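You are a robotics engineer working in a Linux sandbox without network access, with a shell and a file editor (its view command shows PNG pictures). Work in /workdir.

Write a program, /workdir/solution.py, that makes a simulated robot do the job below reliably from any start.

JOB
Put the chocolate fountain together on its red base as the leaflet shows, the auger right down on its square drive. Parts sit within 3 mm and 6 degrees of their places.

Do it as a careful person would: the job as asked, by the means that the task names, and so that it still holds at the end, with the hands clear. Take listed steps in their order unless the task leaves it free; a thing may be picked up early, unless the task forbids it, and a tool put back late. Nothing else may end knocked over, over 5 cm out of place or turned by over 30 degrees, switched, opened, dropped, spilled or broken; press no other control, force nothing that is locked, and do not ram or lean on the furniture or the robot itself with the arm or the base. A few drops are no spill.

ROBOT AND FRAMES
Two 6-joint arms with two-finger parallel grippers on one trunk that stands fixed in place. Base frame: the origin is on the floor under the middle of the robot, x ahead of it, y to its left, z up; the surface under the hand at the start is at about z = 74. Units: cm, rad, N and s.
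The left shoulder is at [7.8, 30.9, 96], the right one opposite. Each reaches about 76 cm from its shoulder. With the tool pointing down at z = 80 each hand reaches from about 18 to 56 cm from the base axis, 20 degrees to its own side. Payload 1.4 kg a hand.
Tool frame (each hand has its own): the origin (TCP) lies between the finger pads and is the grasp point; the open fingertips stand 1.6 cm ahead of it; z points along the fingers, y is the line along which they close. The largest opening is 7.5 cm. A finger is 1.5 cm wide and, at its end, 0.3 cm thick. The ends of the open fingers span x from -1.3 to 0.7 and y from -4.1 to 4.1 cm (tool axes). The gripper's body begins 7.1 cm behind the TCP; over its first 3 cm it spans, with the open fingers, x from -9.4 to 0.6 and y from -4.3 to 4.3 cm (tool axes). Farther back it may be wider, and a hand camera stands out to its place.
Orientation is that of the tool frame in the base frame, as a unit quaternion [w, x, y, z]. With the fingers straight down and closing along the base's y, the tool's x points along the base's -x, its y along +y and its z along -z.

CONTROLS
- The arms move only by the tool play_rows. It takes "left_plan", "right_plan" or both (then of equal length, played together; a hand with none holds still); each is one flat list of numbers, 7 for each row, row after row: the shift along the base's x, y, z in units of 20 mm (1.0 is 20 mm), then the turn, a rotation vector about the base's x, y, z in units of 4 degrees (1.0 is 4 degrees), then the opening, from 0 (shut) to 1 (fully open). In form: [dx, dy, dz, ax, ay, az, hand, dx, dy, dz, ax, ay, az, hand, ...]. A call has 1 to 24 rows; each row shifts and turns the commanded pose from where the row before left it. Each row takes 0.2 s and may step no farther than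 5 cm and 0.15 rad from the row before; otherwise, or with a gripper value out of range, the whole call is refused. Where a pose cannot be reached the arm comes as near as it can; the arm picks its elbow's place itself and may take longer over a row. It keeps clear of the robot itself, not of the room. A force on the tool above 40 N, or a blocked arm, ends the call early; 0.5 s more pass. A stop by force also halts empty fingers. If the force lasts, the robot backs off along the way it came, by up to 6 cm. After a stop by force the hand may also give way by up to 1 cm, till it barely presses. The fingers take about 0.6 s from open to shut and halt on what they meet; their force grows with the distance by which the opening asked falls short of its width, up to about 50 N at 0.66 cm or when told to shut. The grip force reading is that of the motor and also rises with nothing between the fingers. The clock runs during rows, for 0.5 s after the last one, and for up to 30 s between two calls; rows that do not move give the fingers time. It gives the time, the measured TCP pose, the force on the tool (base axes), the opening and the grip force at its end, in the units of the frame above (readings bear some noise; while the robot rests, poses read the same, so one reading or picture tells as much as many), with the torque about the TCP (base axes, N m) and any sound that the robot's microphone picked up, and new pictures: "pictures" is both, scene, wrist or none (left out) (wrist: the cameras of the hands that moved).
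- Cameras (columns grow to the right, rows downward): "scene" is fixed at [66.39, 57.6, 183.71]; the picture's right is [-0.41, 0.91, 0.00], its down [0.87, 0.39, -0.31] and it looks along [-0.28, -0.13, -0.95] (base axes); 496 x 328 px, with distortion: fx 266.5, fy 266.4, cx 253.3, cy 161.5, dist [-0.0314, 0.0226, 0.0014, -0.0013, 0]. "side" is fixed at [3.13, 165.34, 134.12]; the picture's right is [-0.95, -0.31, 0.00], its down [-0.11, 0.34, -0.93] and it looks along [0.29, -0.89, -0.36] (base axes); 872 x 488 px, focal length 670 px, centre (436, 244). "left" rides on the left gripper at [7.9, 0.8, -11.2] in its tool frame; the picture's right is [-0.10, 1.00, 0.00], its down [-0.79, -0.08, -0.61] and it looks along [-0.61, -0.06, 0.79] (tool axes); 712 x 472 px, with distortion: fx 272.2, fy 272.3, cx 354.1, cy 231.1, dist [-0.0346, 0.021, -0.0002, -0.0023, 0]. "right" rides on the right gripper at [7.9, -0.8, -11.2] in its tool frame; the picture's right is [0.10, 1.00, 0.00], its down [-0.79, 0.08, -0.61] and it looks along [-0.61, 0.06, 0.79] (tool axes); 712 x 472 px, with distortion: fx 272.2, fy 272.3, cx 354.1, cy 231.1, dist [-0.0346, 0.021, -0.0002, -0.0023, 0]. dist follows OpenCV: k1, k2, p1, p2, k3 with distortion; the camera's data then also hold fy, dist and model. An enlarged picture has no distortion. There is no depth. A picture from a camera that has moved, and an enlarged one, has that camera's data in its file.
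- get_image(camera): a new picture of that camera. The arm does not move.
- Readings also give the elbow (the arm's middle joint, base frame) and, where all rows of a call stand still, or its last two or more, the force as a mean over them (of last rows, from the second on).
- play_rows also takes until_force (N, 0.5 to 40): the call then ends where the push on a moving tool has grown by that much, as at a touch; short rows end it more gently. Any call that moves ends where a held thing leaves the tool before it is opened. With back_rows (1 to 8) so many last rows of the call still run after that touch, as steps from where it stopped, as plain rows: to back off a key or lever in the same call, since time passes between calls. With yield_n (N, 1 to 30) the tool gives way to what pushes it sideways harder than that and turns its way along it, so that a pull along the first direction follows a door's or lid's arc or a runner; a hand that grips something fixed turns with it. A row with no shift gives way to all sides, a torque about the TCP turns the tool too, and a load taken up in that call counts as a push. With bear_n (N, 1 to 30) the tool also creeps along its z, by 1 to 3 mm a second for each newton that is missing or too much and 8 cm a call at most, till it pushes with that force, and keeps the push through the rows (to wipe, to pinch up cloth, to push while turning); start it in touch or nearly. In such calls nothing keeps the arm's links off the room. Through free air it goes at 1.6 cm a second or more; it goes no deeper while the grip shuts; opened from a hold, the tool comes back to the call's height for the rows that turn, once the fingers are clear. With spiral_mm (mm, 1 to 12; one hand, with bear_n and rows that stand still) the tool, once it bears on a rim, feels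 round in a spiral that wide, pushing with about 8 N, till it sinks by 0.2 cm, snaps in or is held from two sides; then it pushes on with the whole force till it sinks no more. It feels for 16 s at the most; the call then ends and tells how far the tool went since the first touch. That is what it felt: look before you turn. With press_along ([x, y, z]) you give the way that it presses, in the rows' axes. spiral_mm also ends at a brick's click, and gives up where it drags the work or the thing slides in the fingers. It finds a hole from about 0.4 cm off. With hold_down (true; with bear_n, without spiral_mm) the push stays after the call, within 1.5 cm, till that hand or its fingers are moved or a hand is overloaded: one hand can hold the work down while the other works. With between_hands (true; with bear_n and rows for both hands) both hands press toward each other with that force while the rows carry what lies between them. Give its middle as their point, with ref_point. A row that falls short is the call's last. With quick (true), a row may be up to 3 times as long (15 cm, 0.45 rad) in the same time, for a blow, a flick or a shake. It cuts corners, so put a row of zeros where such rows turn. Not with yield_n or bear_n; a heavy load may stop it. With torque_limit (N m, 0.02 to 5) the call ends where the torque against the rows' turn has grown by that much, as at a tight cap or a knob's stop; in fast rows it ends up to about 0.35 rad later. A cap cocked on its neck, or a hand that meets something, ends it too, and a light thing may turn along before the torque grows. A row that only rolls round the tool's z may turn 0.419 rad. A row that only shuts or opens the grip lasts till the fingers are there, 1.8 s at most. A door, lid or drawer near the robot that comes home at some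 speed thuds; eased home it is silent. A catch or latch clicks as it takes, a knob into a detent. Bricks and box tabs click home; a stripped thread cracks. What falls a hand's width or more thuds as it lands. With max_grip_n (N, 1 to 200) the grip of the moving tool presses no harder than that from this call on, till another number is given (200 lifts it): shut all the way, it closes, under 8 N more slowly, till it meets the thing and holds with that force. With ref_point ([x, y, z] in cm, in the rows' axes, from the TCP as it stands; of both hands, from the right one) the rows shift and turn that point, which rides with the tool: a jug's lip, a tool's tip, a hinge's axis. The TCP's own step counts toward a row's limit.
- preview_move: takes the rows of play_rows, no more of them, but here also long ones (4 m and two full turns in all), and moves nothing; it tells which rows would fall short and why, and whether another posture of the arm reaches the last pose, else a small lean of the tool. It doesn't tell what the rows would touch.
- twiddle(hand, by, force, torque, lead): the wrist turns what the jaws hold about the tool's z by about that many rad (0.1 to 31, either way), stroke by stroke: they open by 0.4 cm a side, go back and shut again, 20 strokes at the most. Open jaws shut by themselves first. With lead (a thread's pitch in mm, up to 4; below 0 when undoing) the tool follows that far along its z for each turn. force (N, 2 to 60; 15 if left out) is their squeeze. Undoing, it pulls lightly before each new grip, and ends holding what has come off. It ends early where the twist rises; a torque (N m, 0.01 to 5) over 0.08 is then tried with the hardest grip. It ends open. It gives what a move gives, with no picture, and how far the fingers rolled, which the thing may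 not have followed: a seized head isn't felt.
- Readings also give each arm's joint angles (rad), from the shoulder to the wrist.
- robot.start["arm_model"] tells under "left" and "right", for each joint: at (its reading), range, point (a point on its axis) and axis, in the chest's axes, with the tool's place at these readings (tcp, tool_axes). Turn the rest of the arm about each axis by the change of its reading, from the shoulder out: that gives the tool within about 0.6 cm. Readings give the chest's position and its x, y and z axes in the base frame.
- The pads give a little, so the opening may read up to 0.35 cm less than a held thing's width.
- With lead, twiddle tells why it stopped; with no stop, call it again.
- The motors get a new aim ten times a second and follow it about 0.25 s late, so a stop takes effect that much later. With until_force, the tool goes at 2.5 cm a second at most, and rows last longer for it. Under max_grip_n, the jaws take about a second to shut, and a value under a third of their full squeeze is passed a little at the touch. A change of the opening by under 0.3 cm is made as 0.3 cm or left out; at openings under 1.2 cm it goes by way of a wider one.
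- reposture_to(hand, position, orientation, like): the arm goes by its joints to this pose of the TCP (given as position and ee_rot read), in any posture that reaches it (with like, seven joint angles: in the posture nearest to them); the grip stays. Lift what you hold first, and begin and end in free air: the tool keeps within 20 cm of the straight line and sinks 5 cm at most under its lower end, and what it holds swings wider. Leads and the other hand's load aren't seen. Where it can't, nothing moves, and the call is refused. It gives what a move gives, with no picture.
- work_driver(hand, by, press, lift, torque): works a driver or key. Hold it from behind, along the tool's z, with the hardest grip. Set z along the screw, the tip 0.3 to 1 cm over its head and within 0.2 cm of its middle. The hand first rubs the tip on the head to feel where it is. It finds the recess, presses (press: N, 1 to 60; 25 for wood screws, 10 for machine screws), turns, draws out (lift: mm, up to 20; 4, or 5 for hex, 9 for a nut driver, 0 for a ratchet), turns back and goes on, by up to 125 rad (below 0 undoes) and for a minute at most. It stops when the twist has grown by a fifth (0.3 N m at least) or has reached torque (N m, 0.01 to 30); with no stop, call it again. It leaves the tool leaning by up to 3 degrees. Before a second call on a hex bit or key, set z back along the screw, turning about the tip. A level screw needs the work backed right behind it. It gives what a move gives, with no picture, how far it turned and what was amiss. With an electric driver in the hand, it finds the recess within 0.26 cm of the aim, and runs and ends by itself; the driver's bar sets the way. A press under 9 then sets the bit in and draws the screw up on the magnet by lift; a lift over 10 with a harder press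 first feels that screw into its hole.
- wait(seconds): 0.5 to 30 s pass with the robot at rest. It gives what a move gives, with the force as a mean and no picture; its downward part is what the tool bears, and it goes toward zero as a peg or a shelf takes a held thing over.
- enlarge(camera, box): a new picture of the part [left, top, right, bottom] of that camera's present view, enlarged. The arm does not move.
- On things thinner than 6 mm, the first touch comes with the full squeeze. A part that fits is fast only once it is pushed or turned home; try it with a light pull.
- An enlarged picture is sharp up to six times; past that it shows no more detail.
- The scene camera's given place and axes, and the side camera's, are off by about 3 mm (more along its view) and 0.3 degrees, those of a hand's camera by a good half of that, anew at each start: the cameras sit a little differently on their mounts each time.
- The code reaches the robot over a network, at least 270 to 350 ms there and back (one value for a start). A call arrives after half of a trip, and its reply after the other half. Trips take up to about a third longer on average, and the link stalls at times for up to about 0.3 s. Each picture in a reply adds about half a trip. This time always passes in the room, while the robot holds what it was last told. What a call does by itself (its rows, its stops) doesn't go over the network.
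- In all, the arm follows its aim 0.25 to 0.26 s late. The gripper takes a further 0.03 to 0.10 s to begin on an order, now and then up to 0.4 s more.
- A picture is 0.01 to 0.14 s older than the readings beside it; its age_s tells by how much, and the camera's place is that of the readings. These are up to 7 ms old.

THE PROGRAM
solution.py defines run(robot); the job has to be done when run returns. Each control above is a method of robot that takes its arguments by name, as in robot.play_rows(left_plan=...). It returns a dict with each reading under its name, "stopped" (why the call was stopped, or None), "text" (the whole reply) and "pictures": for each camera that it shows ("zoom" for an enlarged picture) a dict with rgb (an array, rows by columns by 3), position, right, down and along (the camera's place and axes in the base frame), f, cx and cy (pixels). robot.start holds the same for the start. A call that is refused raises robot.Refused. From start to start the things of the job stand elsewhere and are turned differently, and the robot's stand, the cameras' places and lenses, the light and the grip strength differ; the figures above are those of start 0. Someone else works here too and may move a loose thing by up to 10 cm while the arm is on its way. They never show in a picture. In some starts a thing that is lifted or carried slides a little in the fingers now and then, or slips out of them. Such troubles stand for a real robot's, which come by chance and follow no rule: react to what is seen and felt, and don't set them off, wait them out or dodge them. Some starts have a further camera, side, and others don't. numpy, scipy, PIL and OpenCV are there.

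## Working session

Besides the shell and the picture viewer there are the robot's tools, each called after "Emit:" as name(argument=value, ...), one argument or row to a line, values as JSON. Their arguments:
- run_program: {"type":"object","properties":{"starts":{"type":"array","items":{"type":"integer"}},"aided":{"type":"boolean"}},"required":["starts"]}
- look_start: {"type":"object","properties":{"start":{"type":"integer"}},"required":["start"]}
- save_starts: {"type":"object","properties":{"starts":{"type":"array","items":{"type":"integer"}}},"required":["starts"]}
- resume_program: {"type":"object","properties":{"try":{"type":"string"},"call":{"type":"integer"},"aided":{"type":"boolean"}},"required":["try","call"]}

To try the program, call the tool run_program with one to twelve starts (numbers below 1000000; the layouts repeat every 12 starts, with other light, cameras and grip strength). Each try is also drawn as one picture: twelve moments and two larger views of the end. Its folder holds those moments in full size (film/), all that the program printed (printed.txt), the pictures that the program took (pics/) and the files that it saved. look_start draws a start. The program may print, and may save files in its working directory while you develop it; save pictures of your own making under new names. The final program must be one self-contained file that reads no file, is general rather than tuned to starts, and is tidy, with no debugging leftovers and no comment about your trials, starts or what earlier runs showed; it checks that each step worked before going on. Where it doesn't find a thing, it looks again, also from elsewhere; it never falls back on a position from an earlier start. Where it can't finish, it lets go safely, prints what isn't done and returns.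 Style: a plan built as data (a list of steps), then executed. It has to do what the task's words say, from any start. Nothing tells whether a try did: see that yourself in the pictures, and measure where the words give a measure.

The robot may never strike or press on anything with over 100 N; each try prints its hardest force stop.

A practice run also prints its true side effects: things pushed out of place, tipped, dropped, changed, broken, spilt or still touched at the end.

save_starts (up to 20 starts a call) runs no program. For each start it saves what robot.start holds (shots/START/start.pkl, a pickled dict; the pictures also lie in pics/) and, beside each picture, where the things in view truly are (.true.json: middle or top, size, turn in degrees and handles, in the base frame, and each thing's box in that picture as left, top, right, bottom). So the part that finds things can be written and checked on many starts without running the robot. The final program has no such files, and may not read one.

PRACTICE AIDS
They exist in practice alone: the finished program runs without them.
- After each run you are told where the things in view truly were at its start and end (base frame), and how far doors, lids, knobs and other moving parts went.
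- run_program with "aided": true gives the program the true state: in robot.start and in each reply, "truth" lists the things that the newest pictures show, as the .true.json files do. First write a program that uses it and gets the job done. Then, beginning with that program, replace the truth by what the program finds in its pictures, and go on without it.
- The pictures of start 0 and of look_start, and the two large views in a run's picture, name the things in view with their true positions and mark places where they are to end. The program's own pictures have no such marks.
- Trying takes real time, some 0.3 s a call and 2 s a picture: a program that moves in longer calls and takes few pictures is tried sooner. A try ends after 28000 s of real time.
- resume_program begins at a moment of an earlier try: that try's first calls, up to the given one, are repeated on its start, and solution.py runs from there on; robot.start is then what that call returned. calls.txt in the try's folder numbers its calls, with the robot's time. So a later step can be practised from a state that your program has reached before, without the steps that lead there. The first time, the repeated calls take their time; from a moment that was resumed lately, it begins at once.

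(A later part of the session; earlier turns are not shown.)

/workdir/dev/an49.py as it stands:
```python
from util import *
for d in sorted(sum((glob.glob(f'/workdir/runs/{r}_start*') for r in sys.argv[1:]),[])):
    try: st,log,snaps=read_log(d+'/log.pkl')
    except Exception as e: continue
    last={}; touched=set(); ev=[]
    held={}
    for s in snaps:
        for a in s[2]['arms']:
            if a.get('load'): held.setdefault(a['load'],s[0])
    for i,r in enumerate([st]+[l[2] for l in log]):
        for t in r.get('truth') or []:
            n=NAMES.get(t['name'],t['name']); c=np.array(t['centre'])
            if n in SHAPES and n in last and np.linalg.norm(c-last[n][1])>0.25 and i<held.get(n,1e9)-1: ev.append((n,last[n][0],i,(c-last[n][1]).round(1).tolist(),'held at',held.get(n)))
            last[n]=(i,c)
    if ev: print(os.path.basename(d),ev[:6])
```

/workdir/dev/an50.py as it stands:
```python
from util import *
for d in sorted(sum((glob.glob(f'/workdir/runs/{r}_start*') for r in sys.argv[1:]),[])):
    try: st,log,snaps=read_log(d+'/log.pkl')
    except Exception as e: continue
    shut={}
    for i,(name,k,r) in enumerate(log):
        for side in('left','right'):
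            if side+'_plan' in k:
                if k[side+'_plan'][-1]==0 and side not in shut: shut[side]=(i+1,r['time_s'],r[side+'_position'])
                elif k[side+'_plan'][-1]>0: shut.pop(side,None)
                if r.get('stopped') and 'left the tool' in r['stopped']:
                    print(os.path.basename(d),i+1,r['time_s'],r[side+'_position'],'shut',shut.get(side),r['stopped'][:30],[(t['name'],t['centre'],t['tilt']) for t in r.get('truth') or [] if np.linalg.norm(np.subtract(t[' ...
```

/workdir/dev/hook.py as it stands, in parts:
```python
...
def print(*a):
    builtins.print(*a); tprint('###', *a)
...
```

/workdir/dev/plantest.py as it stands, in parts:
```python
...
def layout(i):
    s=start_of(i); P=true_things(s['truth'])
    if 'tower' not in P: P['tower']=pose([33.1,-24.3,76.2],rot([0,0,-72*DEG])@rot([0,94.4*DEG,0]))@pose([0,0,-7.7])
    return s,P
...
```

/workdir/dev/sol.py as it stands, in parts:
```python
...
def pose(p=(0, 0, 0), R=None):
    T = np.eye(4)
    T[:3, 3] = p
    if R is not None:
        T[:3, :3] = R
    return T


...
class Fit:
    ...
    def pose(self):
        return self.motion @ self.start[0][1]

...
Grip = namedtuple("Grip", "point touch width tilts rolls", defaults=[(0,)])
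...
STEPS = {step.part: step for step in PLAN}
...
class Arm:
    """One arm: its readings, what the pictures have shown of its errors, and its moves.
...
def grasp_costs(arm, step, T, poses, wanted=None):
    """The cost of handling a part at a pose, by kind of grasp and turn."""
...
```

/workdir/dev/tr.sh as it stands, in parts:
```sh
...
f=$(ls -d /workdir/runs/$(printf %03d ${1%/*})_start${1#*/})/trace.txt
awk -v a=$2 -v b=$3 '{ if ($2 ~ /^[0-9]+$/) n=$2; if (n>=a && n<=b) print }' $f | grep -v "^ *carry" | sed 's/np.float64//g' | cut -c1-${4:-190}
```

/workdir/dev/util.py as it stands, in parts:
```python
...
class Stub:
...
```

Emit:
run_program(
  starts=[132,133,134,135,136,137,138,139,141,142,143,224],
  aided=true,
)

```text
start 132: the program ran to its end; ended at 599 s after 404 calls; force stops 0; side effects: none; picture: runs/027_start132/film.png
truly, at the start (base frame, cm): fountain base middle [38.0, 51.8, 79.1], turned -83.0 degrees; fountain bowl middle [35.5, 72.9, 76.1], turned -176.0 degrees; fountain auger middle [27.3, 23.1, 83.2], turned -87.0 degrees; fountain tower middle [22.7, 52.8, 81.7], turned -172.0 degrees; large fountain tier middle [40.7, 34.6, 75.6], turned -90.0 degrees; middle fountain tier middle [48.8, 14.4, 75.6], turned -132.0 degrees; small fountain tier middle [58.2, 49.8, 75.6], turned -110.0 degrees; fountain crown middle [52.1, 83.7, 75.3], turned -61.0 degrees; star die middle [39.5, -50.0, 77.1], turned -90.0 degrees; parts block middle [39.5, -55.0, 75.5], turned -90.0 degrees; press barrel middle [28.5, -66.0, 79.0], turned -90.0 degrees; leaflet middle [69.9, -57.0, 87.3], turned -90.0 degrees; peg board middle [27.0, 28.1, 75.1], turned -87.0 degrees
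truly, at the end (base frame, cm): fountain base middle [38.0, 51.8, 79.1], turned -83.0 degrees; fountain bowl middle [38.5, 51.8, 83.1], turned 162.0 degrees; fountain auger middle [38.5, 51.9, 91.0], turned 8.0 degrees; fountain tower middle [38.6, 51.9, 89.1], turned 125.0 degrees; large fountain tier middle [38.6, 51.9, 86.9], turned -113.0 degrees; middle fountain tier middle [38.6, 51.9, 90.1], turned -81.0 degrees; small fountain tier middle [38.6, 51.9, 93.1], turned -119.0 degrees; fountain crown middle [38.6, 51.8, 97.1], turned -47.0 degrees; press barrel middle [28.5, -66.0, 79.0], turned -90.0 degrees
bowl: the crown is not where it was
real 979s calls 404 cpu 56 {'play_rows': 539, 'get_image': 187, 'enlarge': 39, 'wait': 137}

start 133: the program ran to its end; ended at 700 s after 415 calls; force stops 0; side effects: none; picture: runs/027_start133/film.png
truly, at the start (base frame, cm): fountain base middle [39.4, 45.4, 79.1], turned -92.0 degrees; fountain bowl middle [30.4, 72.4, 76.1], turned -60.0 degrees; fountain auger middle [29.4, 15.2, 83.2], turned -85.0 degrees; fountain tower middle [26.4, 44.2, 81.7], turned -3.0 degrees; large fountain tier middle [47.8, 27.0, 75.6], turned -76.0 degrees; middle fountain tier middle [43.0, 4.1, 75.6], turned 27.0 degrees; small fountain tier middle [52.0, 60.5, 75.6], turned -82.0 degrees; fountain crown middle [54.1, 41.2, 75.3], turned 168.0 degrees; peg board middle [28.9, 20.1, 75.1], turned -85.0 degrees
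truly, at the end (base frame, cm): fountain base middle [39.4, 45.4, 79.1], turned -92.0 degrees; fountain bowl middle [39.9, 45.4, 83.1], turned -95.0 degrees; fountain auger middle [39.8, 45.4, 91.0], turned -2.0 degrees; fountain tower middle [39.9, 45.4, 89.1], turned -36.0 degrees; large fountain tier middle [39.9, 45.5, 86.9], turned -30.0 degrees; middle fountain tier middle [39.9, 45.4, 90.1], turned 87.0 degrees; small fountain tier middle [39.9, 45.5, 93.1], turned -57.0 degrees; fountain crown middle [39.8, 45.4, 97.1], turned 96.0 degrees; press barrel middle [28.5, -71.0, 79.0], turned -90.0 degrees; barrel seal middle [28.5, -49.0, 74.2], turned -90.0 degrees
real 1325s calls 415 cpu 114 {'play_rows': 776, 'get_image': 211, 'enlarge': 25, 'wait': 172}

start 134: the program ran to its end; ended at 784 s after 492 calls; force stops 0; side effects: none; picture: runs/027_start134/film.png
truly, at the start (base frame, cm): fountain base middle [48.0, 9.7, 79.1], turned -132.0 degrees; fountain bowl middle [64.5, 26.2, 76.1], turned 38.0 degrees; fountain auger middle [22.9, -8.3, 83.2], turned -146.0 degrees; fountain tower middle [29.9, -6.7, 82.7], turned -142.0 degrees; large fountain tier middle [55.5, -18.7, 75.6], turned 54.0 degrees; middle fountain tier middle [36.3, -24.3, 75.6], turned -126.0 degrees; small fountain tier middle [64.1, -6.4, 75.6], turned -42.0 degrees; fountain crown middle [76.1, 10.3, 75.3], turned 43.0 degrees; peg board middle [27.0, -5.4, 75.1], turned -146.0 degrees
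truly, at the end (base frame, cm): fountain base middle [48.0, 9.7, 79.1], turned -132.0 degrees; fountain bowl middle [48.4, 9.4, 83.1], turned 13.0 degrees; fountain auger middle [48.3, 9.4, 91.0], turned -132.0 degrees; fountain tower middle [48.4, 9.4, 89.1], turned -107.0 degrees; large fountain tier middle [48.4, 9.5, 86.9], turned 108.0 degrees; middle fountain tier middle [48.4, 9.4, 90.1], turned -96.0 degrees; small fountain tier middle [48.4, 9.5, 93.1], turned -17.0 degrees; fountain crown middle [48.4, 9.5, 97.1], turned 64.0 degrees; star die middle [-18.0, -66.8, 77.1], turned -135.0 degrees; parts block middle [-21.6, -70.4, 75.5], turned -135.0 degrees; leaflet middle [-1.5, -93.2, 87.3], turned -135.0 degrees
real 1388s calls 492 cpu 78 {'play_rows': 834, 'get_image': 241, 'enlarge': 33, 'wait': 187}

start 135: the program ran to its end; ended at 133 s after 76 calls; force stops 0; side effects: none; picture: runs/027_start135/film.png
truly, at the start (base frame, cm): fountain base middle [51.5, 6.5, 79.1], turned -137.0 degrees; fountain bowl middle [66.6, 25.4, 76.1], turned -53.0 degrees; fountain auger middle [25.8, -5.8, 83.2], turned -138.0 degrees; fountain tower middle [43.3, 17.0, 81.7], turned -29.0 degrees; large fountain tier middle [41.3, -15.1, 75.6], turned -130.0 degrees; middle fountain tier middle [34.6, -35.8, 75.6], turned -20.0 degrees; small fountain tier middle [66.3, -7.0, 75.6], turned 131.0 degrees; fountain crown middle [72.9, 3.8, 75.3], turned 77.0 degrees; peg board middle [29.5, -2.5, 75.1], turned -138.0 degrees
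truly, at the end (base frame, cm): fountain base middle [51.5, 6.5, 79.1], turned -137.0 degrees; fountain bowl middle [74.8, 20.5, 76.1], turned -55.0 degrees; fountain auger middle [25.8, -5.8, 83.2], turned -138.0 degrees; fountain tower middle [43.3, 17.0, 81.7], turned -29.0 degrees; large fountain tier middle [41.3, -15.1, 75.6], turned -130.0 degrees; middle fountain tier middle [34.6, -35.8, 75.6], turned -20.0 degrees; small fountain tier middle [66.3, -7.0, 75.6], turned 131.0 degrees; fountain crown middle [52.8, 23.5, 75.3], turned 57.0 degrees; star die middle [-18.0, -66.8, 77.1], turned -135.0 degrees; leaflet middle [-1.5, -93.2, 87.3], turned -135.0 degrees; parts block middle [-21.6, -70.4, 75.5], turned -135.0 degrees
bowl: the bowl has been moved
bowl: the bowl cannot be taken as it seems to lie
bowl: the bowl cannot be taken as it seems to lie
bowl: the bowl cannot be taken as it seems to lie
bowl: the bowl cannot be taken as it seems to lie
bowl: the bowl cannot be taken as it seems to lie
bowl: the bowl cannot be taken as it seems to lie
bowl: the bowl cannot be taken as it seems to lie
bowl: the bowl cannot be taken as it seems to lie
bowl: the bowl cannot be taken as it seems to lie
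bowl: the bowl cannot be taken as it seems to lie
bowl: the bowl cannot be taken as it seems to lie
Not fitted: bowl, auger, tower, large, middle, small, crown (too many setbacks)
real 233s calls 76 cpu 29 {'play_rows': 95, 'get_image': 49, 'enlarge': 37, 'wait': 13}

start 136: the program ran to its end; ended at 646 s after 432 calls; force stops 0; side effects: none; picture: runs/027_start136/film.png
truly, at the start (base frame, cm): fountain base middle [37.8, 45.4, 79.1], turned -86.0 degrees; fountain bowl middle [32.5, 70.1, 76.1], turned -86.0 degrees; fountain auger middle [29.2, 16.7, 83.2], turned -90.0 degrees; fountain tower middle [30.1, 22.1, 82.7], turned -106.0 degrees; large fountain tier middle [42.0, 28.0, 75.6], turned -91.0 degrees; middle fountain tier middle [56.9, 10.4, 75.6], turned 120.0 degrees; small fountain tier middle [57.9, 55.4, 75.6], turned -106.0 degrees; fountain crown middle [58.5, 71.1, 75.3], turned 85.0 degrees; peg board middle [29.2, 21.7, 75.1], turned -90.0 degrees
truly, at the end (base frame, cm): fountain base middle [37.8, 45.4, 79.1], turned -86.0 degrees; fountain bowl middle [38.3, 45.5, 83.1], turned -121.0 degrees; fountain auger middle [38.2, 45.5, 91.0], turned 3.0 degrees; fountain tower middle [38.3, 45.5, 89.1], turned -31.0 degrees; large fountain tier middle [38.3, 45.5, 86.9], turned -136.0 degrees; middle fountain tier middle [38.4, 45.5, 90.1], turned 167.0 degrees; small fountain tier middle [38.3, 45.4, 93.1], turned -66.0 degrees; fountain crown middle [38.3, 45.5, 97.1], turned 71.0 degrees; press barrel middle [28.5, -71.0, 79.0], turned -90.0 degrees; press piston middle [28.5, -60.0, 75.5], turned -90.0 degrees; barrel seal middle [28.5, -49.0, 74.2], turned -90.0 degrees
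real 1126s calls 432 cpu 59 {'play_rows': 643, 'get_image': 201, 'enlarge': 38, 'wait': 165}

start 137: the program ran to its end; ended at 751 s after 464 calls; force stops 0; side effects: none; picture: runs/027_start137/film.png
truly, at the start (base frame, cm): fountain base middle [51.1, 6.6, 79.1], turned -137.0 degrees; fountain bowl middle [64.0, 25.0, 76.1], turned -135.0 degrees; fountain auger middle [25.0, -8.8, 83.2], turned -144.0 degrees; fountain tower middle [37.3, 11.7, 81.7], turned -160.0 degrees; large fountain tier middle [49.6, -18.9, 75.6], turned -144.0 degrees; middle fountain tier middle [30.4, -26.8, 75.6], turned -23.0 degrees; small fountain tier middle [71.6, 8.7, 75.6], turned 52.0 degrees; fountain crown middle [59.9, -4.0, 75.3], turned -38.0 degrees; peg board middle [29.0, -5.9, 75.1], turned -144.0 degrees
truly, at the end (base frame, cm): fountain base middle [51.1, 6.6, 79.1], turned -137.0 degrees; fountain bowl middle [51.4, 6.3, 83.1], turned -174.0 degrees; fountain auger middle [51.4, 6.3, 91.0], turned -136.0 degrees; fountain tower middle [51.5, 6.3, 89.1], turned -155.0 degrees; large fountain tier middle [51.5, 6.4, 86.9], turned -110.0 degrees; middle fountain tier middle [51.5, 6.2, 90.1], turned 3.0 degrees; small fountain tier middle [51.5, 6.3, 93.1], turned 66.0 degrees; fountain crown middle [51.5, 6.3, 97.1], turned -88.0 degrees; star die middle [-18.0, -66.8, 77.1], turned -135.0 degrees; leaflet middle [-1.5, -93.2, 87.3], turned -135.0 degrees; parts block middle [-21.6, -70.4, 75.5], turned -135.0 degrees
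bowl: the crown is out of reach for that grasp
   STOPPED 317 stopped in row 6 (left hand): the held thing left the tool; the comman
middle: the middle is not where it was
real 1245s calls 464 cpu 68 {'play_rows': 715, 'get_image': 229, 'enlarge': 44, 'wait': 164}

start 138: the program ran to its end; ended at 780 s after 461 calls; force stops 0; side effects: none; picture: runs/027_start138/film.png
truly, at the start (base frame, cm): fountain base middle [51.9, 10.7, 79.1], turned 39.0 degrees; fountain bowl middle [67.6, 28.7, 76.1], turned -38.0 degrees; fountain auger middle [27.9, -6.1, 83.2], turned -137.0 degrees; fountain tower middle [35.1, 4.7, 82.7], turned 51.0 degrees; large fountain tier middle [46.0, -13.8, 75.6], turned 53.0 degrees; middle fountain tier middle [32.3, -24.1, 75.6], turned -140.0 degrees; small fountain tier middle [66.8, -5.7, 75.6], turned -74.0 degrees; fountain crown middle [77.7, 12.2, 75.3], turned 136.0 degrees; peg board middle [31.6, -2.6, 75.1], turned -137.0 degrees
truly, at the end (base frame, cm): fountain base middle [51.9, 10.7, 79.1], turned 39.0 degrees; fountain bowl middle [51.7, 11.0, 83.1], turned -58.0 degrees; fountain auger middle [51.7, 11.0, 91.0], turned -141.0 degrees; fountain tower middle [51.7, 11.0, 89.1], turned 72.0 degrees; large fountain tier middle [51.7, 11.1, 86.9], turned 83.0 degrees; middle fountain tier middle [51.8, 11.1, 90.1], turned -100.0 degrees; small fountain tier middle [51.7, 11.1, 93.1], turned -62.0 degrees; fountain crown middle [51.8, 11.1, 97.1], turned 141.0 degrees; leaflet middle [-1.5, -93.2, 87.3], turned -135.0 degrees; barrel seal middle [-21.6, -54.8, 74.2], turned -135.0 degrees
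bowl: the crown is out of reach for that grasp
real 1245s calls 461 cpu 79 {'play_rows': 755, 'get_image': 214, 'enlarge': 25, 'wait': 152}

start 139: the program ran to its end; ended at 788 s after 494 calls; force stops 0; side effects: none; picture: runs/027_start139/film.png
truly, at the start (base frame, cm): fountain base middle [50.8, 9.1, 79.1], turned -153.0 degrees; fountain bowl middle [65.5, 29.1, 76.1], turned 169.0 degrees; fountain auger middle [25.7, -5.8, 83.2], turned -132.0 degrees; fountain tower middle [36.5, -10.5, 81.7], turned -136.0 degrees; large fountain tier middle [46.0, -18.9, 75.6], turned -39.0 degrees; middle fountain tier middle [31.0, -32.0, 75.6], turned -162.0 degrees; small fountain tier middle [69.0, -0.3, 75.6], turned -9.0 degrees; fountain crown middle [79.7, 19.5, 75.3], turned 136.0 degrees; peg board middle [29.1, -2.1, 75.1], turned -132.0 degrees
truly, at the end (base frame, cm): fountain base middle [50.8, 9.1, 79.1], turned -153.0 degrees; fountain bowl middle [51.1, 8.7, 83.1], turned 143.0 degrees; fountain auger middle [51.0, 8.7, 91.0], turned -64.0 degrees; fountain tower middle [51.1, 8.7, 89.1], turned -111.0 degrees; large fountain tier middle [51.1, 8.7, 86.9], turned -13.0 degrees; middle fountain tier middle [51.1, 8.6, 90.1], turned -122.0 degrees; small fountain tier middle [51.1, 8.7, 93.1], turned 5.0 degrees; fountain crown middle [51.1, 8.7, 97.1], turned 146.0 degrees; leaflet middle [-1.5, -93.2, 87.3], turned -135.0 degrees; parts block middle [-21.6, -70.4, 75.5], turned -135.0 degrees
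auger: the crown has been moved
real 1314s calls 494 cpu 81 {'play_rows': 756, 'get_image': 222, 'enlarge': 70, 'wait': 166}

start 141: the program ran to its end; ended at 2136 s after 1378 calls; force stops 0; side effects: fountain bowl on the floor; picture: runs/027_start141/film.png
truly, at the start (base frame, cm): fountain base middle [40.2, 46.8, 79.1], turned -85.0 degrees; fountain bowl middle [38.3, 78.7, 76.1], turned -77.0 degrees; fountain auger middle [33.2, 16.6, 83.2], turned -91.0 degrees; fountain tower middle [31.0, 23.3, 82.7], turned -71.0 degrees; large fountain tier middle [52.9, 27.9, 75.6], turned -117.0 degrees; middle fountain tier middle [53.1, 9.6, 75.6], turned -76.0 degrees; small fountain tier middle [58.9, 50.2, 75.6], turned -63.0 degrees; fountain crown middle [58.2, 78.1, 75.3], turned 77.0 degrees; peg board middle [33.3, 21.6, 75.1], turned -91.0 degrees
truly, at the end (base frame, cm): fountain base middle [40.2, 46.8, 79.1], turned -85.0 degrees; fountain bowl middle [33.7, 83.7, 2.1], turned 54.0 degrees; fountain auger middle [33.2, 16.6, 83.2], turned -91.0 degrees; fountain tower middle [31.0, 23.3, 82.7], turned -71.0 degrees; large fountain tier middle [52.9, 27.9, 75.6], turned -117.0 degrees; middle fountain tier middle [53.1, 9.6, 75.6], turned -76.0 degrees; small fountain tier middle [58.9, 50.2, 75.6], turned -63.0 degrees; fountain crown middle [46.9, 66.1, 75.3], turned 122.0 degrees
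   STOPPED 83 stopped in row 21 (left hand): the held thing left the tool; the comma
bowl: the bowl is not where it was
bowl: the bowl is out of reach for that grasp
bowl: the bowl has been moved
bowl: the bowl cannot be taken as it seems to lie
bowl: the bowl is not where it was
bowl: the bowl is not where it was
bowl: the bowl is not where it was
bowl: the bowl is not where it was
bowl: the bowl cannot be taken as it seems to lie
bowl: the bowl is not where it was
bowl: the bowl is not where it was
bowl: the bowl is not where it was
Not fitted: bowl, auger, tower, large, middle, small, crown (too many setbacks)
real 3916s calls 1378 cpu 858 {'play_rows': 758, 'get_image': 160, 'enlarge': 2030, 'wait': 65}

start 142: the program ran to its end; ended at 781 s after 476 calls; force stops 0; side effects: none; picture: runs/027_start142/film.png
truly, at the start (base frame, cm): fountain base middle [51.1, 6.9, 79.1], turned -136.0 degrees; fountain bowl middle [63.6, 27.8, 76.1], turned -84.0 degrees; fountain auger middle [26.9, -7.4, 83.2], turned -160.0 degrees; fountain tower middle [41.0, 17.0, 81.7], turned 178.0 degrees; large fountain tier middle [48.6, -17.8, 75.6], turned 52.0 degrees; middle fountain tier middle [36.9, -30.7, 75.6], turned 127.0 degrees; small fountain tier middle [63.9, -3.8, 75.6], turned 174.0 degrees; fountain crown middle [73.0, 8.0, 75.3], turned -134.0 degrees; peg board middle [31.6, -5.7, 75.1], turned -160.0 degrees
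truly, at the end (base frame, cm): fountain base middle [51.1, 6.9, 79.1], turned -136.0 degrees; fountain bowl middle [51.4, 6.6, 83.1], turned -109.0 degrees; fountain auger middle [51.4, 6.6, 91.0], turned -136.0 degrees; fountain tower middle [51.5, 6.5, 89.1], turned 173.0 degrees; large fountain tier middle [51.5, 6.6, 86.9], turned 72.0 degrees; middle fountain tier middle [51.5, 6.5, 90.1], turned 158.0 degrees; small fountain tier middle [51.5, 6.5, 93.1], turned 164.0 degrees; fountain crown middle [51.5, 6.6, 97.1], turned 157.0 degrees; star die middle [-18.0, -66.8, 77.1], turned -135.0 degrees; leaflet middle [-1.5, -93.2, 87.3], turned -135.0 degrees; parts block middle [-21.6, -70.4, 75.5], turned -135.0 degrees; barrel seal middle [-21.6, -54.8, 74.2], turned -135.0 degrees
bowl: the crown is out of reach for that grasp
real 1353s calls 476 cpu 81 {'play_rows': 786, 'get_image': 240, 'enlarge': 56, 'wait': 167}

start 143: the program ran to its end; ended at 826 s after 465 calls; force stops 0; side effects: none; picture: runs/027_start143/film.png
truly, at the start (base frame, cm): fountain base middle [53.6, 8.4, 79.1], turned 137.0 degrees; fountain bowl middle [69.0, 24.9, 76.1], turned -146.0 degrees; fountain auger middle [24.4, -9.0, 83.2], turned -134.0 degrees; fountain tower middle [34.1, 10.3, 81.7], turned -176.0 degrees; large fountain tier middle [51.6, -16.4, 75.6], turned -138.0 degrees; middle fountain tier middle [40.1, -26.7, 75.6], turned -126.0 degrees; small fountain tier middle [64.3, -7.7, 75.6], turned -155.0 degrees; fountain crown middle [71.4, 0.7, 75.3], turned -75.0 degrees; peg board middle [27.9, -5.4, 75.1], turned -134.0 degrees
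truly, at the end (base frame, cm): fountain base middle [53.6, 8.4, 79.1], turned 137.0 degrees; fountain bowl middle [53.4, 8.1, 83.1], turned -166.0 degrees; fountain auger middle [53.4, 8.1, 91.0], turned -133.0 degrees; fountain tower middle [53.5, 8.1, 89.1], turned -166.0 degrees; large fountain tier middle [53.5, 8.1, 86.9], turned -108.0 degrees; middle fountain tier middle [53.5, 8.1, 90.1], turned -86.0 degrees; small fountain tier middle [53.5, 8.1, 93.1], turned -135.0 degrees; fountain crown middle [53.5, 8.1, 97.1], turned 2.0 degrees; star die middle [-18.0, -66.8, 77.1], turned -135.0 degrees; leaflet middle [-1.5, -93.2, 87.3], turned -135.0 degrees; parts block middle [-21.6, -70.4, 75.5], turned -135.0 degrees; barrel seal middle [-21.6, -54.8, 74.2], turned -135.0 degrees
real 1383s calls 465 cpu 70 {'play_rows': 831, 'get_image': 240, 'enlarge': 34, 'wait': 183}

start 224: the program ran to its end; ended at 799 s after 485 calls; force stops 0; side effects: none; picture: runs/027_start224/film.png
truly, at the start (base frame, cm): fountain base middle [46.9, 8.8, 79.1], turned -134.0 degrees; fountain bowl middle [65.7, 29.3, 76.1], turned 164.0 degrees; fountain auger middle [27.2, -6.2, 83.2], turned -164.0 degrees; fountain tower middle [33.1, -24.3, 76.2], turned 177.0 degrees; large fountain tier middle [54.5, -17.1, 75.6], turned 119.0 degrees; middle fountain tier middle [24.2, -22.1, 75.6], turned 136.0 degrees; small fountain tier middle [68.8, 2.8, 75.6], turned -6.0 degrees; fountain crown middle [79.8, 19.3, 75.3], turned -39.0 degrees; peg board middle [32.0, -4.9, 75.1], turned -164.0 degrees
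truly, at the end (base frame, cm): fountain base middle [46.9, 8.8, 79.1], turned -134.0 degrees; fountain bowl middle [47.3, 8.6, 83.1], turned 139.0 degrees; fountain auger middle [47.2, 8.6, 91.0], turned -135.0 degrees; fountain tower middle [47.3, 8.6, 89.1], turned 34.0 degrees; large fountain tier middle [47.3, 8.6, 86.9], turned 155.0 degrees; middle fountain tier middle [47.4, 8.5, 90.1], turned -170.0 degrees; small fountain tier middle [47.3, 8.6, 93.1], turned 7.0 degrees; fountain crown middle [86.3, 21.3, 75.3], turned -24.0 degrees; star die middle [-18.0, -66.8, 77.1], turned -135.0 degrees; leaflet middle [-1.5, -93.2, 87.3], turned -135.0 degrees; barrel seal middle [-21.6, -54.8, 74.2], turned -135.0 degrees; parts block middle [-21.6, -70.4, 75.5], turned -135.0 degrees
bowl: the crown is out of reach for that grasp
   STOPPED 127 stopped in row 5 (left hand): the held thing left the tool; the comman
auger: the crown is not where it was
   STOPPED 406 stopped in row 7 (right hand): the held thing left the tool; the comma
small: the small is not where it was
crown: the crown cannot be taken as it seems to lie
crown: the crown cannot be taken as it seems to lie
crown: the crown cannot be taken as it seems to lie
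crown: the crown cannot be taken as it seems to lie
crown: the crown cannot be taken as it seems to lie
crown: the crown cannot be taken as it seems to lie
crown: the crown cannot be taken as it seems to lie
crown: the crown cannot be taken as it seems to lie
crown: the crown cannot be taken as it seems to lie
crown: the crown cannot be taken as it seems to lie
crown: the crown cannot be taken as it seems to lie
crown: the crown cannot be taken as it seems to lie
Not fitted: crown (too many setbacks)
real 1321s calls 485 cpu 90 {'play_rows': 717, 'get_image': 216, 'enlarge': 127, 'wait': 153}
```

```bash
cd /workdir; grep -v "carry" runs/027_start141/trace.txt | cut -c1-220 | sed -n '/take .* bowl/,$p' | head -24; echo; grep -v "carry" runs/027_start224/trace.txt | cut -c1-220 | sed -n '/^take/,/auger: the crown is not/p' | head -70
```

```text
take 67 t=105 bowl left t38 c1.6 w3.3
  glance 70 3.7s base:0.83/65 bowl:0.74/90 large:0.67/124 middle:0.70/99 small:0.64/90 board:0.95/106 auger:0.72/50 tower:0.63/94 crown:0.70/50
  look 72 l w5.51 [38.0, 77.3, 82.5] corr [0.13, -0.14, -0.0] 0.12deg bowl:0.82/505 crown:0.83/115
  look 75 l w5.51 [38.0, 77.9, 78.4] corr [-0.01, -0.06, -0.02] 0.13deg bowl:0.77/553 crown:0.85/93
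  look 78 l w5.51 [38.3, 78.4, 76.4] corr [-0.0, 0.05, 0.01] 0.08deg bowl:0.78/514 crown:0.76/64
  look 82 l w3.13 [37.9, 77.9, 77.8] corr [0.0, 0.04, 0.02] 0.08deg bowl:0.74/511 crown:0.79/92
      held bowl off seat [-2.76, 31.31, -5.71] moved [0.07, -0.06, -0.02] 0.1deg err[0.18, 0.03, -0.06] tilt 1.8/2 | err[0.3, -0.07, -0.0]
seat 82 t=129 left bowl
###    STOPPED 83 stopped in row 21 (left hand): the held thing left the tool; the comma
### bowl: the bowl is not where it was
park 84 t=137 left 95
park 85 t=141 right 95
  hunt 96 bowl False 17.8s [(20, 32, 0.15), (20, 36, 0.14), (40, 32, 0.11), (33, 32, 0.14), (30, 38, 0.13), (37, 34, 0.15), (21, 30, 0.15), (47, 33, 0.15), (41, 40, 0.14), (48, 49, 0.17)] 
  hunt 106 bowl False 22.6s [(77, 53, 0.24), (16, 24, 0.25), (75, 53, 0.21), (16, 30, 0.23), (76, 57, 0.23), (17, 26, 0.25), (17, 30, 0.25), (16, 26, 0.26), (15, 23, 0.26), (69, 51, 0.28)] 
park 106 t=141 left 135
park 107 t=163 right 135
  hunt 119 bowl False 21.3s [(39, 31, 0.12), (41, 30, 0.13), (21, 33, 0.13), (21, 31, 0.15), (33, 32, 0.12), (33, 33, 0.14), (28, 32, 0.14), (28, 30, 0.15), (21, 46, 0.1), (21, 46, 0.1), (45, 51, 0.16), (45, 51, 0.17), (
  hunt 129 bowl False 28.8s [(78, 52, 0.24), (78, 53, 0.25), (16, 24, 0.25), (17, 25, 0.26), (75, 53, 0.22), (77, 53, 0.23), (16, 29, 0.25), (16, 29, 0.23), (77, 57, 0.23), (75, 57, 0.26), (16, 29, 0.26), (17, 29, 0.26),
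park 129 t=166 left 60
park 130 t=194 right 60
  hunt 142 bowl False 21.2s [(26, 54, 0.2), (26, 53, 0.23), (27, 53, 0.18), (25, 52, 0.18), (30, 37, 0.14), (30, 37, 0.16), (21, 31, 0.17), (17, 31, 0.26), (20, 40, 0.11), (17, 40, 0.46), (26, 53, 0.23), (26, 53, 0.22), 
  hunt 152 bowl False 25.5s [(16, 33, 0.29), (16, 33, 0.32), (16, 26, 0.29), (16, 25, 0.3), (78, 52, 0.24), (77, 53, 0.24), (16, 24, 0.27), (14, 25, 0.3), (75, 53, 0.22), (77, 53, 0.23), (17, 29, 0.31), (17, 29, 0.31), (
  glance 154 2.0s base:0.89/65 large:0.68/125 middle:0.70/99 small:0.65/90 board:0.93/78 auger:0.82/24 tower:0.60/66 crown:0.71/50
  look 156 l w5.48 [24.1, 26.9, 98.5] corr [-0.16, -0.06, 0.02] 0.30deg tower:0.76/197 large:0.88/158 base:0.83/106 board:0.97/66 auger:0.84/50 middle:0.94/31

take 33 t=16 crown left t55 c15.2 w0.65
chase 36 t=65 tower scene 
  hunt 46 tower False 16.3s [(37, -21, 0.2), (33, -18, 0.22), (30, -14, 0.22), (34, -13, 0.15), (26, -15, 0.24), (31, -17, 0.31), (35, -31, 0.28), (33, -17, 0.21), (31, -17, 0.3), (25, -19, 0.25)] 
  glance 46 18.6s base:0.92/48 bowl:0.81/189 large:0.71/108 middle:0.69/79 small:0.72/83 board:0.97/104 auger:0.66/77 tower:0.44/60 crown:0.77/50
  look 48 l w7.51 [64.2, 25.1, 92.2] corr [-0.01, -0.09, 0.78] 3.60deg bowl:0.90/287 small:0.85/163 crown:0.70/131 large:0.95/26
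  glance 50 2.2s base:0.00/0 bowl:0.79/268 large:0.72/108 middle:0.70/79 small:0.00/0 board:0.68/72 auger:0.67/77 tower:0.52/60 crown:0.77/56
  look 52 l w7.51 [63.3, 16.4, 91.4] corr [-0.12, -0.1, -0.1] 0.29deg bowl:0.84/432 small:0.79/170 crown:0.69/131
  glance 56 1.8s base:0.85/20 bowl:0.79/251 large:0.70/108 middle:0.69/79 small:0.00/0 board:0.91/104 auger:0.67/77 tower:0.52/60 crown:0.76/56
  look 58 l w2.18 [72.6, 19.0, 79.3] corr [-0.47, 0.07, 0.04] 0.14deg bowl:0.77/543 crown:0.78/212
### bowl: the crown is out of reach for that grasp
take 60 t=96 bowl left t38 c1.7 w3.3
  glance 64 2.0s base:0.85/65 bowl:0.84/123 large:0.71/108 middle:0.69/79 small:0.72/84 board:0.97/104 auger:0.69/77 tower:0.53/60 crown:0.78/56
  look 66 l w5.47 [63.7, 29.0, 80.7] corr [0.07, -0.14, 0.14] 0.20deg bowl:0.76/520 small:0.82/115
  look 69 l w5.47 [65.6, 29.2, 78.8] corr [0.11, 0.12, -0.03] 0.35deg bowl:0.74/589 small:0.77/73 crown:0.76/30
  look 74 l w5.47 [65.5, 29.1, 76.3] corr [0.01, 0.05, 0.01] 0.11deg bowl:0.76/529 small:0.74/69
  look 78 l w3.13 [64.4, 29.1, 76.9] corr [0.02, -0.01, 0.02] 0.10deg bowl:0.76/525 small:0.76/89
      held bowl off seat [17.3, 20.83, -6.4] moved [0.02, -0.01, 0.02] 0.1deg err[0.4, -0.16, 0.05] tilt 2.7/3 | err[0.31, -0.21, -0.0]
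seat 78 t=124 left bowl
  glance 80 1.8s base:0.83/36 large:0.71/108 middle:0.69/79 small:0.71/84 board:0.91/24 auger:0.64/52 tower:0.51/60 crown:0.79/56
  look 82 l w3.13 [37.7, 12.8, 89.5] corr [0.1, -0.1, 0.14] 0.08deg bowl:0.73/504 board:0.96/142 tower:0.62/74 auger:0.43/42
      held bowl off seat [-9.36, 4.3, 6.18] moved [0.02, -0.01, 0.0] 0.8deg err[0.37, -0.3, 0.03] tilt 0.8/0 | err[0.31, -0.21, -0.0]
  glance 84 2.1s base:0.00/0 large:0.71/91 middle:0.69/79 small:0.72/84 board:0.00/0 auger:0.71/35 tower:0.56/60 crown:0.78/56
thread 84 t=135 left bowl  10.0 0.13
  look 86 l w3.13 [46.7, 8.8, 87.1] corr [0.05, -0.03, 0.0] 0.23deg bowl:0.73/503 base:0.89/131 board:0.94/85
      held bowl off seat [-0.4, 0.3, 3.72] moved [0.0, -0.0, 0.0] 0.0deg err[0.31, -0.25, -0.03] tilt 1.3/1 | err[0.28, -0.25, 0.0]
  look 93 l w3.13 [47.0, 8.5, 87.7] corr [-0.0, 0.02, -0.1] 0.17deg bowl:0.72/504 base:0.89/145 board:0.96/74 large:0.93/38
      held bowl off seat [-0.08, 0.11, 4.33] moved [0.0, 0.0, -0.0] 0.0deg err[0.32, -0.37, -0.02] tilt 0.3/0 | err[0.3, -0.3, 0.0]
  look 99 l w3.13 [47.0, 8.6, 85.6] corr [-0.02, 0.01, -0.04] 0.13deg bowl:0.73/503 base:0.88/126 board:0.95/90 large:0.00/0
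      held bowl off seat [-0.03, 0.13, 2.26] moved [0.0, -0.0, 0.0] 0.0deg err[0.37, -0.36, -0.09] tilt 0.1/0 | err[0.31, -0.32, 0.0]
home 99 t=154 left bowl 
  look 104 l w3.13 [47.1, 8.4, 83.3] corr [0.04, -0.02, 0.01] 0.02deg bowl:0.74/500 board:0.89/108 base:0.88/81
      held bowl off seat [0.05, -0.04, -0.05] moved [-0.01, 0.0, 0.0] 0.2deg err[0.35, -0.35, -0.1] tilt 0.1/0 | err[0.31, -0.33, 0.0]
inspect 107 t=167 left bowl
  look 109 l w5.54 [47.1, 8.3, 90.6] corr [0.06, 0.04, 0.14] 0.14deg bowl:0.78/462 large:0.77/130 crown:0.66/94 board:0.93/33
take 109 t=168 crown left t60 c11.4 w0.65
  glance 113 1.4s base:0.68/225 large:0.70/108 middle:0.69/79 small:0.71/84 board:0.97/88 auger:0.67/77 tower:0.54/60 crown:0.77/48
  look 115 l w2.14 [74.0, 21.6, 80.1] corr [-0.04, -0.02, 0.02] 0.06deg crown:0.78/226
  look 118 l w2.14 [76.1, 20.6, 78.1] corr [-0.02, -0.0, 0.02] 0.03deg crown:0.81/227
  look 122 l w2.14 [76.8, 20.2, 76.7] corr [-0.05, -0.0, -0.03] 0.04deg crown:0.79/232
  look 126 l w0.27 [76.9, 20.0, 79.1] corr [0.0, 0.0, -0.02] 0.01deg crown:0.88/207
      held crown off seat [49.86, 35.66, -18.44] moved [0.83, -0.35, 0.96] 26.4deg err[0.37, -0.18, 0.07] tilt 26.8/26 | err[0.3, -0.33, -0.05]
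set_down 126 t=196 left [62.0, 33.0, 74.0]
###    STOPPED 127 stopped in row 5 (left hand): the held thing left the tool; the comman
### auger: the crown is not where it was
take 143 t=234 auger left t32 c0.6 w1.04
  glance 146 1.6s base:0.71/284 large:0.70/108 middle:0.00/14 small:0.73/84 board:0.96/88 auger:0.74/56 tower:0.54/60 crown:0.83/57
  look 148 l w3.2 [26.8, -5.3, 95.9] corr [0.03, -0.05, 0.08] 0.18deg bowl:0.78/240 middle:0.84/204 large:0.81/182 auger:0.70/174 board:0.94/135 tower:0.65/105
  look 151 l w3.2 [27.0, -6.0, 92.4] corr [0.04, 0.1, -0.07] 0.16deg auger:0.65/250 middle:0.84/215 bowl:0.78/207 large:0.80/194 board:0.94/118 tower:0.61/107
  look 154 l w3.2 [27.0, -6.3, 90.3] corr [-0.04, -0.02, 0.02] 0.13deg auger:0.65/299 middle:0.83/222 bowl:0.73/220 large:0.80/191 board:0.95/165 tower:0.61/110 base:0.77/26
  look 158 l w0.85 [26.9, -6.1, 92.6] corr [0.05, -0.01, -0.01] 0.11deg auger:0.65/261 bowl:0.81/246 middle:0.84/217 large:0.81/190 board:0.91/179 tower:0.63/119
      held auger off seat [-20.43, -14.49, -5.48] moved [0.02, -0.02, -0.07] 0.5deg err[0.26, -0.26, 0.03] tilt 1.0/1 yaw 2 | 
seat 158 t=258 left auger
  glance 160 1.7s base:0.70/259 large:0.71/108 middle:0.73/31 small:0.72/84 board:0.00/0 tower:0.00/14 crown:0.83/57
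  look 162 l w0.85 [38.0, 12.4, 102.7] corr [0.1, -0.12, 0.08] 0.10deg auger:0.65/262 bowl:0.73/530 tower:0.67/92 board:0.96/60
      held auger off seat [-9.11, 3.92, 4.62] moved [-0.01, -0.05, -0.03] 0.3deg err[0.32, -0.31, 0.03] tilt 0.2/0 yaw 2 | 
  glance 164 1.7s base:0.70/241 large:0.67/42 middle:0.82/28 small:0.72/84 board:0.99/22 tower:0.00/0 crown:0.82/57
thread 164 t=271 left auger  10.0 0.12
  look 167 l w0.85 [47.2, 8.4, 100.7] corr [-0.02, 0.02, -0.03] 0.15deg auger:0.65/263 bowl:0.81/341 large:0.86/199 small:0.67/88
      held auger off seat [0.1, -0.1, 2.62] moved [0.0, 0.0, -0.0] 0.5deg err[0.31, -0.24, 0.03] tilt 0.1/0 yaw 2 | 
  look 173 l w0.85 [47.0, 8.6, 98.8] corr [-0.0, -0.02, 0.01] 0.03deg auger:0.66/260 bowl:0.79/435 large:0.85/201 small:0.68/85
      held auger off seat [-0.02, 0.08, 0.66] moved [0.02, -0.0, -0.01] 0.3deg err[0.27, -0.25, -0.04] tilt 0.1/0 yaw 2 | 
home 173 t=281 left auger 
  look 177 l w0.85 [47.0, 8.6, 98.1] corr [-0.02, -0.01, 0.01] 0.02deg auger:0.64/260 bowl:0.79/462 large:0.85/199 small:0.72/84
      held auger off seat [0.03, 0.04, -0.01] moved [0.04, -0.03, -0.01] 0.4deg err[0.29, -0.27, -0.01] tilt 0.3/0 yaw 2 | 
inspect 180 t=294 left auger
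  look 182 l w3.26 [46.2, 9.0, 104.1] corr [0.02, 0.0, 0.02] 0.08deg bowl:0.82/266 large:0.85/188 auger:0.73/159 small:0.78/92
park 182 t=295 left
  glance 187 1.4s base:0.71/328 large:0.71/108 middle:0.00/0 small:0.74/84 board:0.98/68 tower:0.48/22 crown:0.83/57
  look 189 r w7.51 [34.6, 1.3, 95.1] corr [0.63, -0.72, -0.84] 8.65deg bowl:0.78/520 auger:0.73/201 large:0.83/147 small:0.75/86 board:0.98/54
  glance 191 1.4s base:0.71/328 large:0.71/108 middle:0.68/73 small:0.74/84 board:0.99/94 tower:0.00/0 crown:0.83/57
```

```bash
cd /workdir; grep -v "carry" runs/027_start135/trace.txt | cut -c1-220 | sed -n '/^take/,$p' | head -40; cd dev; python3 an50.py 027 | cut -c1-250; python3 an49.py 024 025 027 | cut -c1-200
```

```text
take 14 t=18 crown left t44 c9.3 w0.65
  glance 17 2.9s base:0.91/24 bowl:0.76/216 large:0.69/102 middle:0.67/80 small:0.71/75 board:0.96/92 auger:0.67/57 tower:0.00/0 crown:0.75/29
  look 19 l w7.5 [59.2, 14.0, 91.7] corr [-0.1, 0.53, 0.15] 1.01deg bowl:0.75/233 small:0.65/158 base:0.84/133 crown:0.59/131 large:0.92/44
  glance 21 2.7s base:0.61/22 bowl:0.76/224 large:0.68/102 middle:0.67/80 small:0.76/34 board:0.93/52 auger:0.70/58 tower:0.54/82 crown:0.62/43
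  look 23 l w7.5 [56.5, 5.0, 91.4] corr [-0.07, -0.19, -0.15] 0.23deg bowl:0.69/378 small:0.70/185 crown:0.59/131 base:0.99/66
  glance 26 2.4s base:0.82/33 bowl:0.76/220 large:0.70/102 middle:0.67/80 small:0.70/75 board:0.95/92 auger:0.67/57 tower:0.00/0 crown:0.73/30
  look 28 l w2.18 [67.0, 6.3, 80.7] corr [0.07, -0.2, 0.23] 0.22deg crown:0.64/218 base:0.81/113 small:0.88/44
  look 31 l w2.18 [69.1, 5.8, 78.3] corr [0.02, 0.14, 0.02] 0.13deg crown:0.62/232 base:0.80/51 small:0.86/42
  look 34 l w2.18 [70.4, 5.3, 77.0] corr [0.03, 0.05, -0.05] 0.18deg crown:0.59/238 small:0.84/35
  look 38 l w0.62 [70.0, 5.4, 78.6] corr [-0.01, -0.0, 0.05] 0.07deg crown:0.64/206 small:0.80/37 base:0.87/36
      held crown off seat [29.09, -13.02, -19.96] moved [-0.05, 0.05, 0.29] 8.9deg err[0.27, 0.45, 0.19] tilt 7.8/9 | err[0.42, 0.34, 0.01]
set_down 38 t=70 left [53.0, 24.0, 74.0]
  glance 41 2.2s base:0.81/50 bowl:0.76/222 large:0.68/102 middle:0.66/80 small:0.71/75 board:0.95/92 auger:0.70/57 tower:0.55/82
  look 43 l w0.62 [50.9, 25.5, 79.6] corr [0.13, 0.03, 0.16] 0.32deg crown:0.67/202 bowl:0.69/319 tower:0.68/116 base:0.91/66
      held crown off seat [9.34, 6.36, -19.25] moved [0.01, -0.04, -0.03] 1.1deg err[0.37, 0.34, 0.11] tilt 1.2/1 | err[0.41, 0.33, 0.0]
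lower 43 t=81 left [53.0, 24.0, 74.0]
  look 50 l w2.13 [48.8, 27.8, 81.8] corr [-0.13, -0.12, -0.1] 0.17deg bowl:0.68/410 crown:0.64/228 base:0.91/60
take 50 t=92 bowl left t38 c1.7 w3.3
chase 53 t=99 bowl scene 
  hunt 54 bowl True 2.2s [(75, 21, 0.82)] err[0.39, 0.47, -0.05] tilt 0.0/0
  glance 54 3.9s base:0.82/50 bowl:0.16/79
### bowl: the bowl has been moved
### bowl: the bowl cannot be taken as it seems to lie
park 54 t=99 left 95
park 56 t=111 right 95
  hunt 58 bowl True 2.4s [(75, 21, 0.8)] err[0.39, 0.46, -0.05] tilt 0.0/0
### bowl: the bowl cannot be taken as it seems to lie
park 58 t=111 left 95
park 58 t=111 right 95
  hunt 60 bowl True 2.2s [(75, 21, 0.8)] err[0.39, 0.46, -0.05] tilt 0.0/0
### bowl: the bowl cannot be taken as it seems to lie
park 60 t=111 left 95
park 60 t=111 right 95
  hunt 62 bowl True 1.8s [(75, 21, 0.8)] err[0.39, 0.46, -0.05] tilt 0.0/0
### bowl: the bowl cannot be taken as it seems to lie
park 62 t=111 left 95
park 62 t=111 right 95
  hunt 64 bowl True 2.2s [(75, 21, 0.79)] err[0.39, 0.46, -0.05] tilt 0.0/0
### bowl: the bowl cannot be taken as it seems to lie
park 64 t=111 left 95
027_start137 317 515.5 [35.39, -19.54, 87.8] shut (313, 508.8, [29.43, -27.86, 79.86]) stopped in row 6 (left hand):  [('middle fountain tier', [34.3, -21.6, 75.6], 0)]
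027_start141 83 135.0 [34.26, 45.97, 90.16] shut (79, 125.2, [38.14, 79.03, 76.82]) stopped in row 21 (left hand): [('fountain base', [40.2, 46.8, 79.1], 0)]
027_start224 127 199.2 [71.64, 24.38, 78.35] shut (123, 192.4, [77.61, 19.93, 75.4]) stopped in row 5 (left hand):  []
027_start224 406 673.7 [67.81, 2.32, 81.06] shut (405, 671.0, [67.92, 2.39, 79.24]) stopped in row 7 (right hand): [('small fountain tier', [68.7, 2.5, 75.6], 0)]
024_start188 [('crown', 45, 46, [-4.8, -1.9, 0.1], 'held at', 80), ('crown', 46, 47, [-2.5, -0.9, -0.1], 'held at', 80)]
024_start97 [('bowl', 23, 24, [0.0, -8.7, 0.0], 'held at', 40)]
024_start98 [('crown', 30, 31, [5.4, -2.0, 0.0], 'held at', None), ('crown', 31, 32, [3.3, -1.2, 0.0], 'held at', None)]
025_start112 [('middle', 252, 253, [6.7, -1.0, 0.0], 'held at', 272), ('middle', 253, 254, [3.1, -0.5, 0.0], 'held at', 272)]
025_start117 [('bowl', 60, 61, [-0.7, -8.8, 0.0], 'held at', 80)]
025_start118 [('middle', 347, 348, [0.3, 0.1, 0.0], 'held at', 374)]
027_start132 [('board', 118, 119, [-0.2, -0.2, 0.0], 'held at', None)]
027_start133 [('board', 86, 87, [-0.2, 0.2, 0.0], 'held at', None)]
027_start135 [('bowl', 51, 52, [8.2, -4.9, 0.0], 'held at', None)]
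027_start138 [('crown', 35, 36, [0.3, -0.1, 0.0], 'held at', 58), ('crown', 36, 37, [0.3, -0.2, 0.0], 'held at', 58)]
027_start139 [('crown', 84, 85, [0.5, 7.4, 0.0], 'held at', 107), ('board', 142, 143, [-0.2, 0.2, 0.0], 'held at', None)]
027_start224 [('board', 155, 156, [-0.2, 0.2, 0.0], 'held at', None)]
```

```bash
cd /workdir; cp -r src dev/src_027; cat > dev/an73.py <<'E'
from plantest import *
s,P=layout(3); arms=[Arm(Stub(s),x) for x in('left','right')]; a=arms[0]; hub=a.chain.hub
def reach(name,grip):
    step=STEPS[name]._replace(grips=[grip]); out=[]
    for k,(t,r) in enumerate(product(grip.tilts,grip.rolls)):
        best=0
        for d in np.arange(55,90,.5):
            T=pose([hub[0]+d,hub[1],74]); c=grasp_costs(a,step,T,{'base':pose([40,-30,74]),name:T})[k]
            if np.isfinite(c).any(): best=d
        out.append((t,r,best))
    print(name,grip.point,out)
if __name__=='__main__':
    reach('bowl',STEPS['bowl'].grips[0]); reach('bowl',Grip((-8.8,0,3.3),(0,0,1.45),.65,(5,12,18,24,30,36,44),(90,)))
    reach('small',STEPS['small'].grips[0]); reach('small',Grip((-1.9,0,2.6),(0,0,1.45),.65,(20,30,38,44,50,55,60,70),(90,)))
    reach('crown',STEPS['crown'].grips[0]); reach('crown',STEPS['crown'].spares[0]._replace(rolls=(90,)))
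E
cd dev; python3 an73.py | sed 's/np.float64//g'
```

```text
bowl [0.   0.   0.65] [(38, 0, (65.0)), (44, 0, (67.5)), (30, 0, (61.5)), (50, 0, (69.5)), (20, 0, (56.5)), (56, 0, 0)]
bowl (-8.8, 0, 3.3) [(5, 90, (64.0)), (12, 90, (67.0)), (18, 90, (69.5)), (24, 90, (72.5)), (30, 90, (75.0)), (36, 90, (77.0)), (44, 90, (80.0))]
small [0.   0.   2.25] [(45, 0, (67.5)), (52, 0, (70.0)), (38, 0, (64.5)), (56, 0, (71.5)), (60, 0, (73.0)), (25, 0, (58.5)), (10, 0, 0)]
small (-1.9, 0, 2.6) [(20, 90, (64.0)), (30, 90, (68.5)), (38, 90, (71.0)), (44, 90, (73.5)), (50, 90, 0), (55, 90, 0), (60, 90, 0), (70, 90, 0)]
crown [0.  0.  2.7] [(42, 0, (66.5)), (48, 0, (68.5)), (34, 0, (63.0)), (54, 0, (70.5)), (22, 0, (58.0)), (10, 0, 0), (65, 0, 0)]
crown (-2.1, 0, 1.95) [(38, 90, (71.5)), (44, 90, (73.5)), (50, 90, (75.0)), (55, 90, (76.5)), (60, 90, (77.5)), (65, 90, (78.0)), (70, 90, (78.5))]
```

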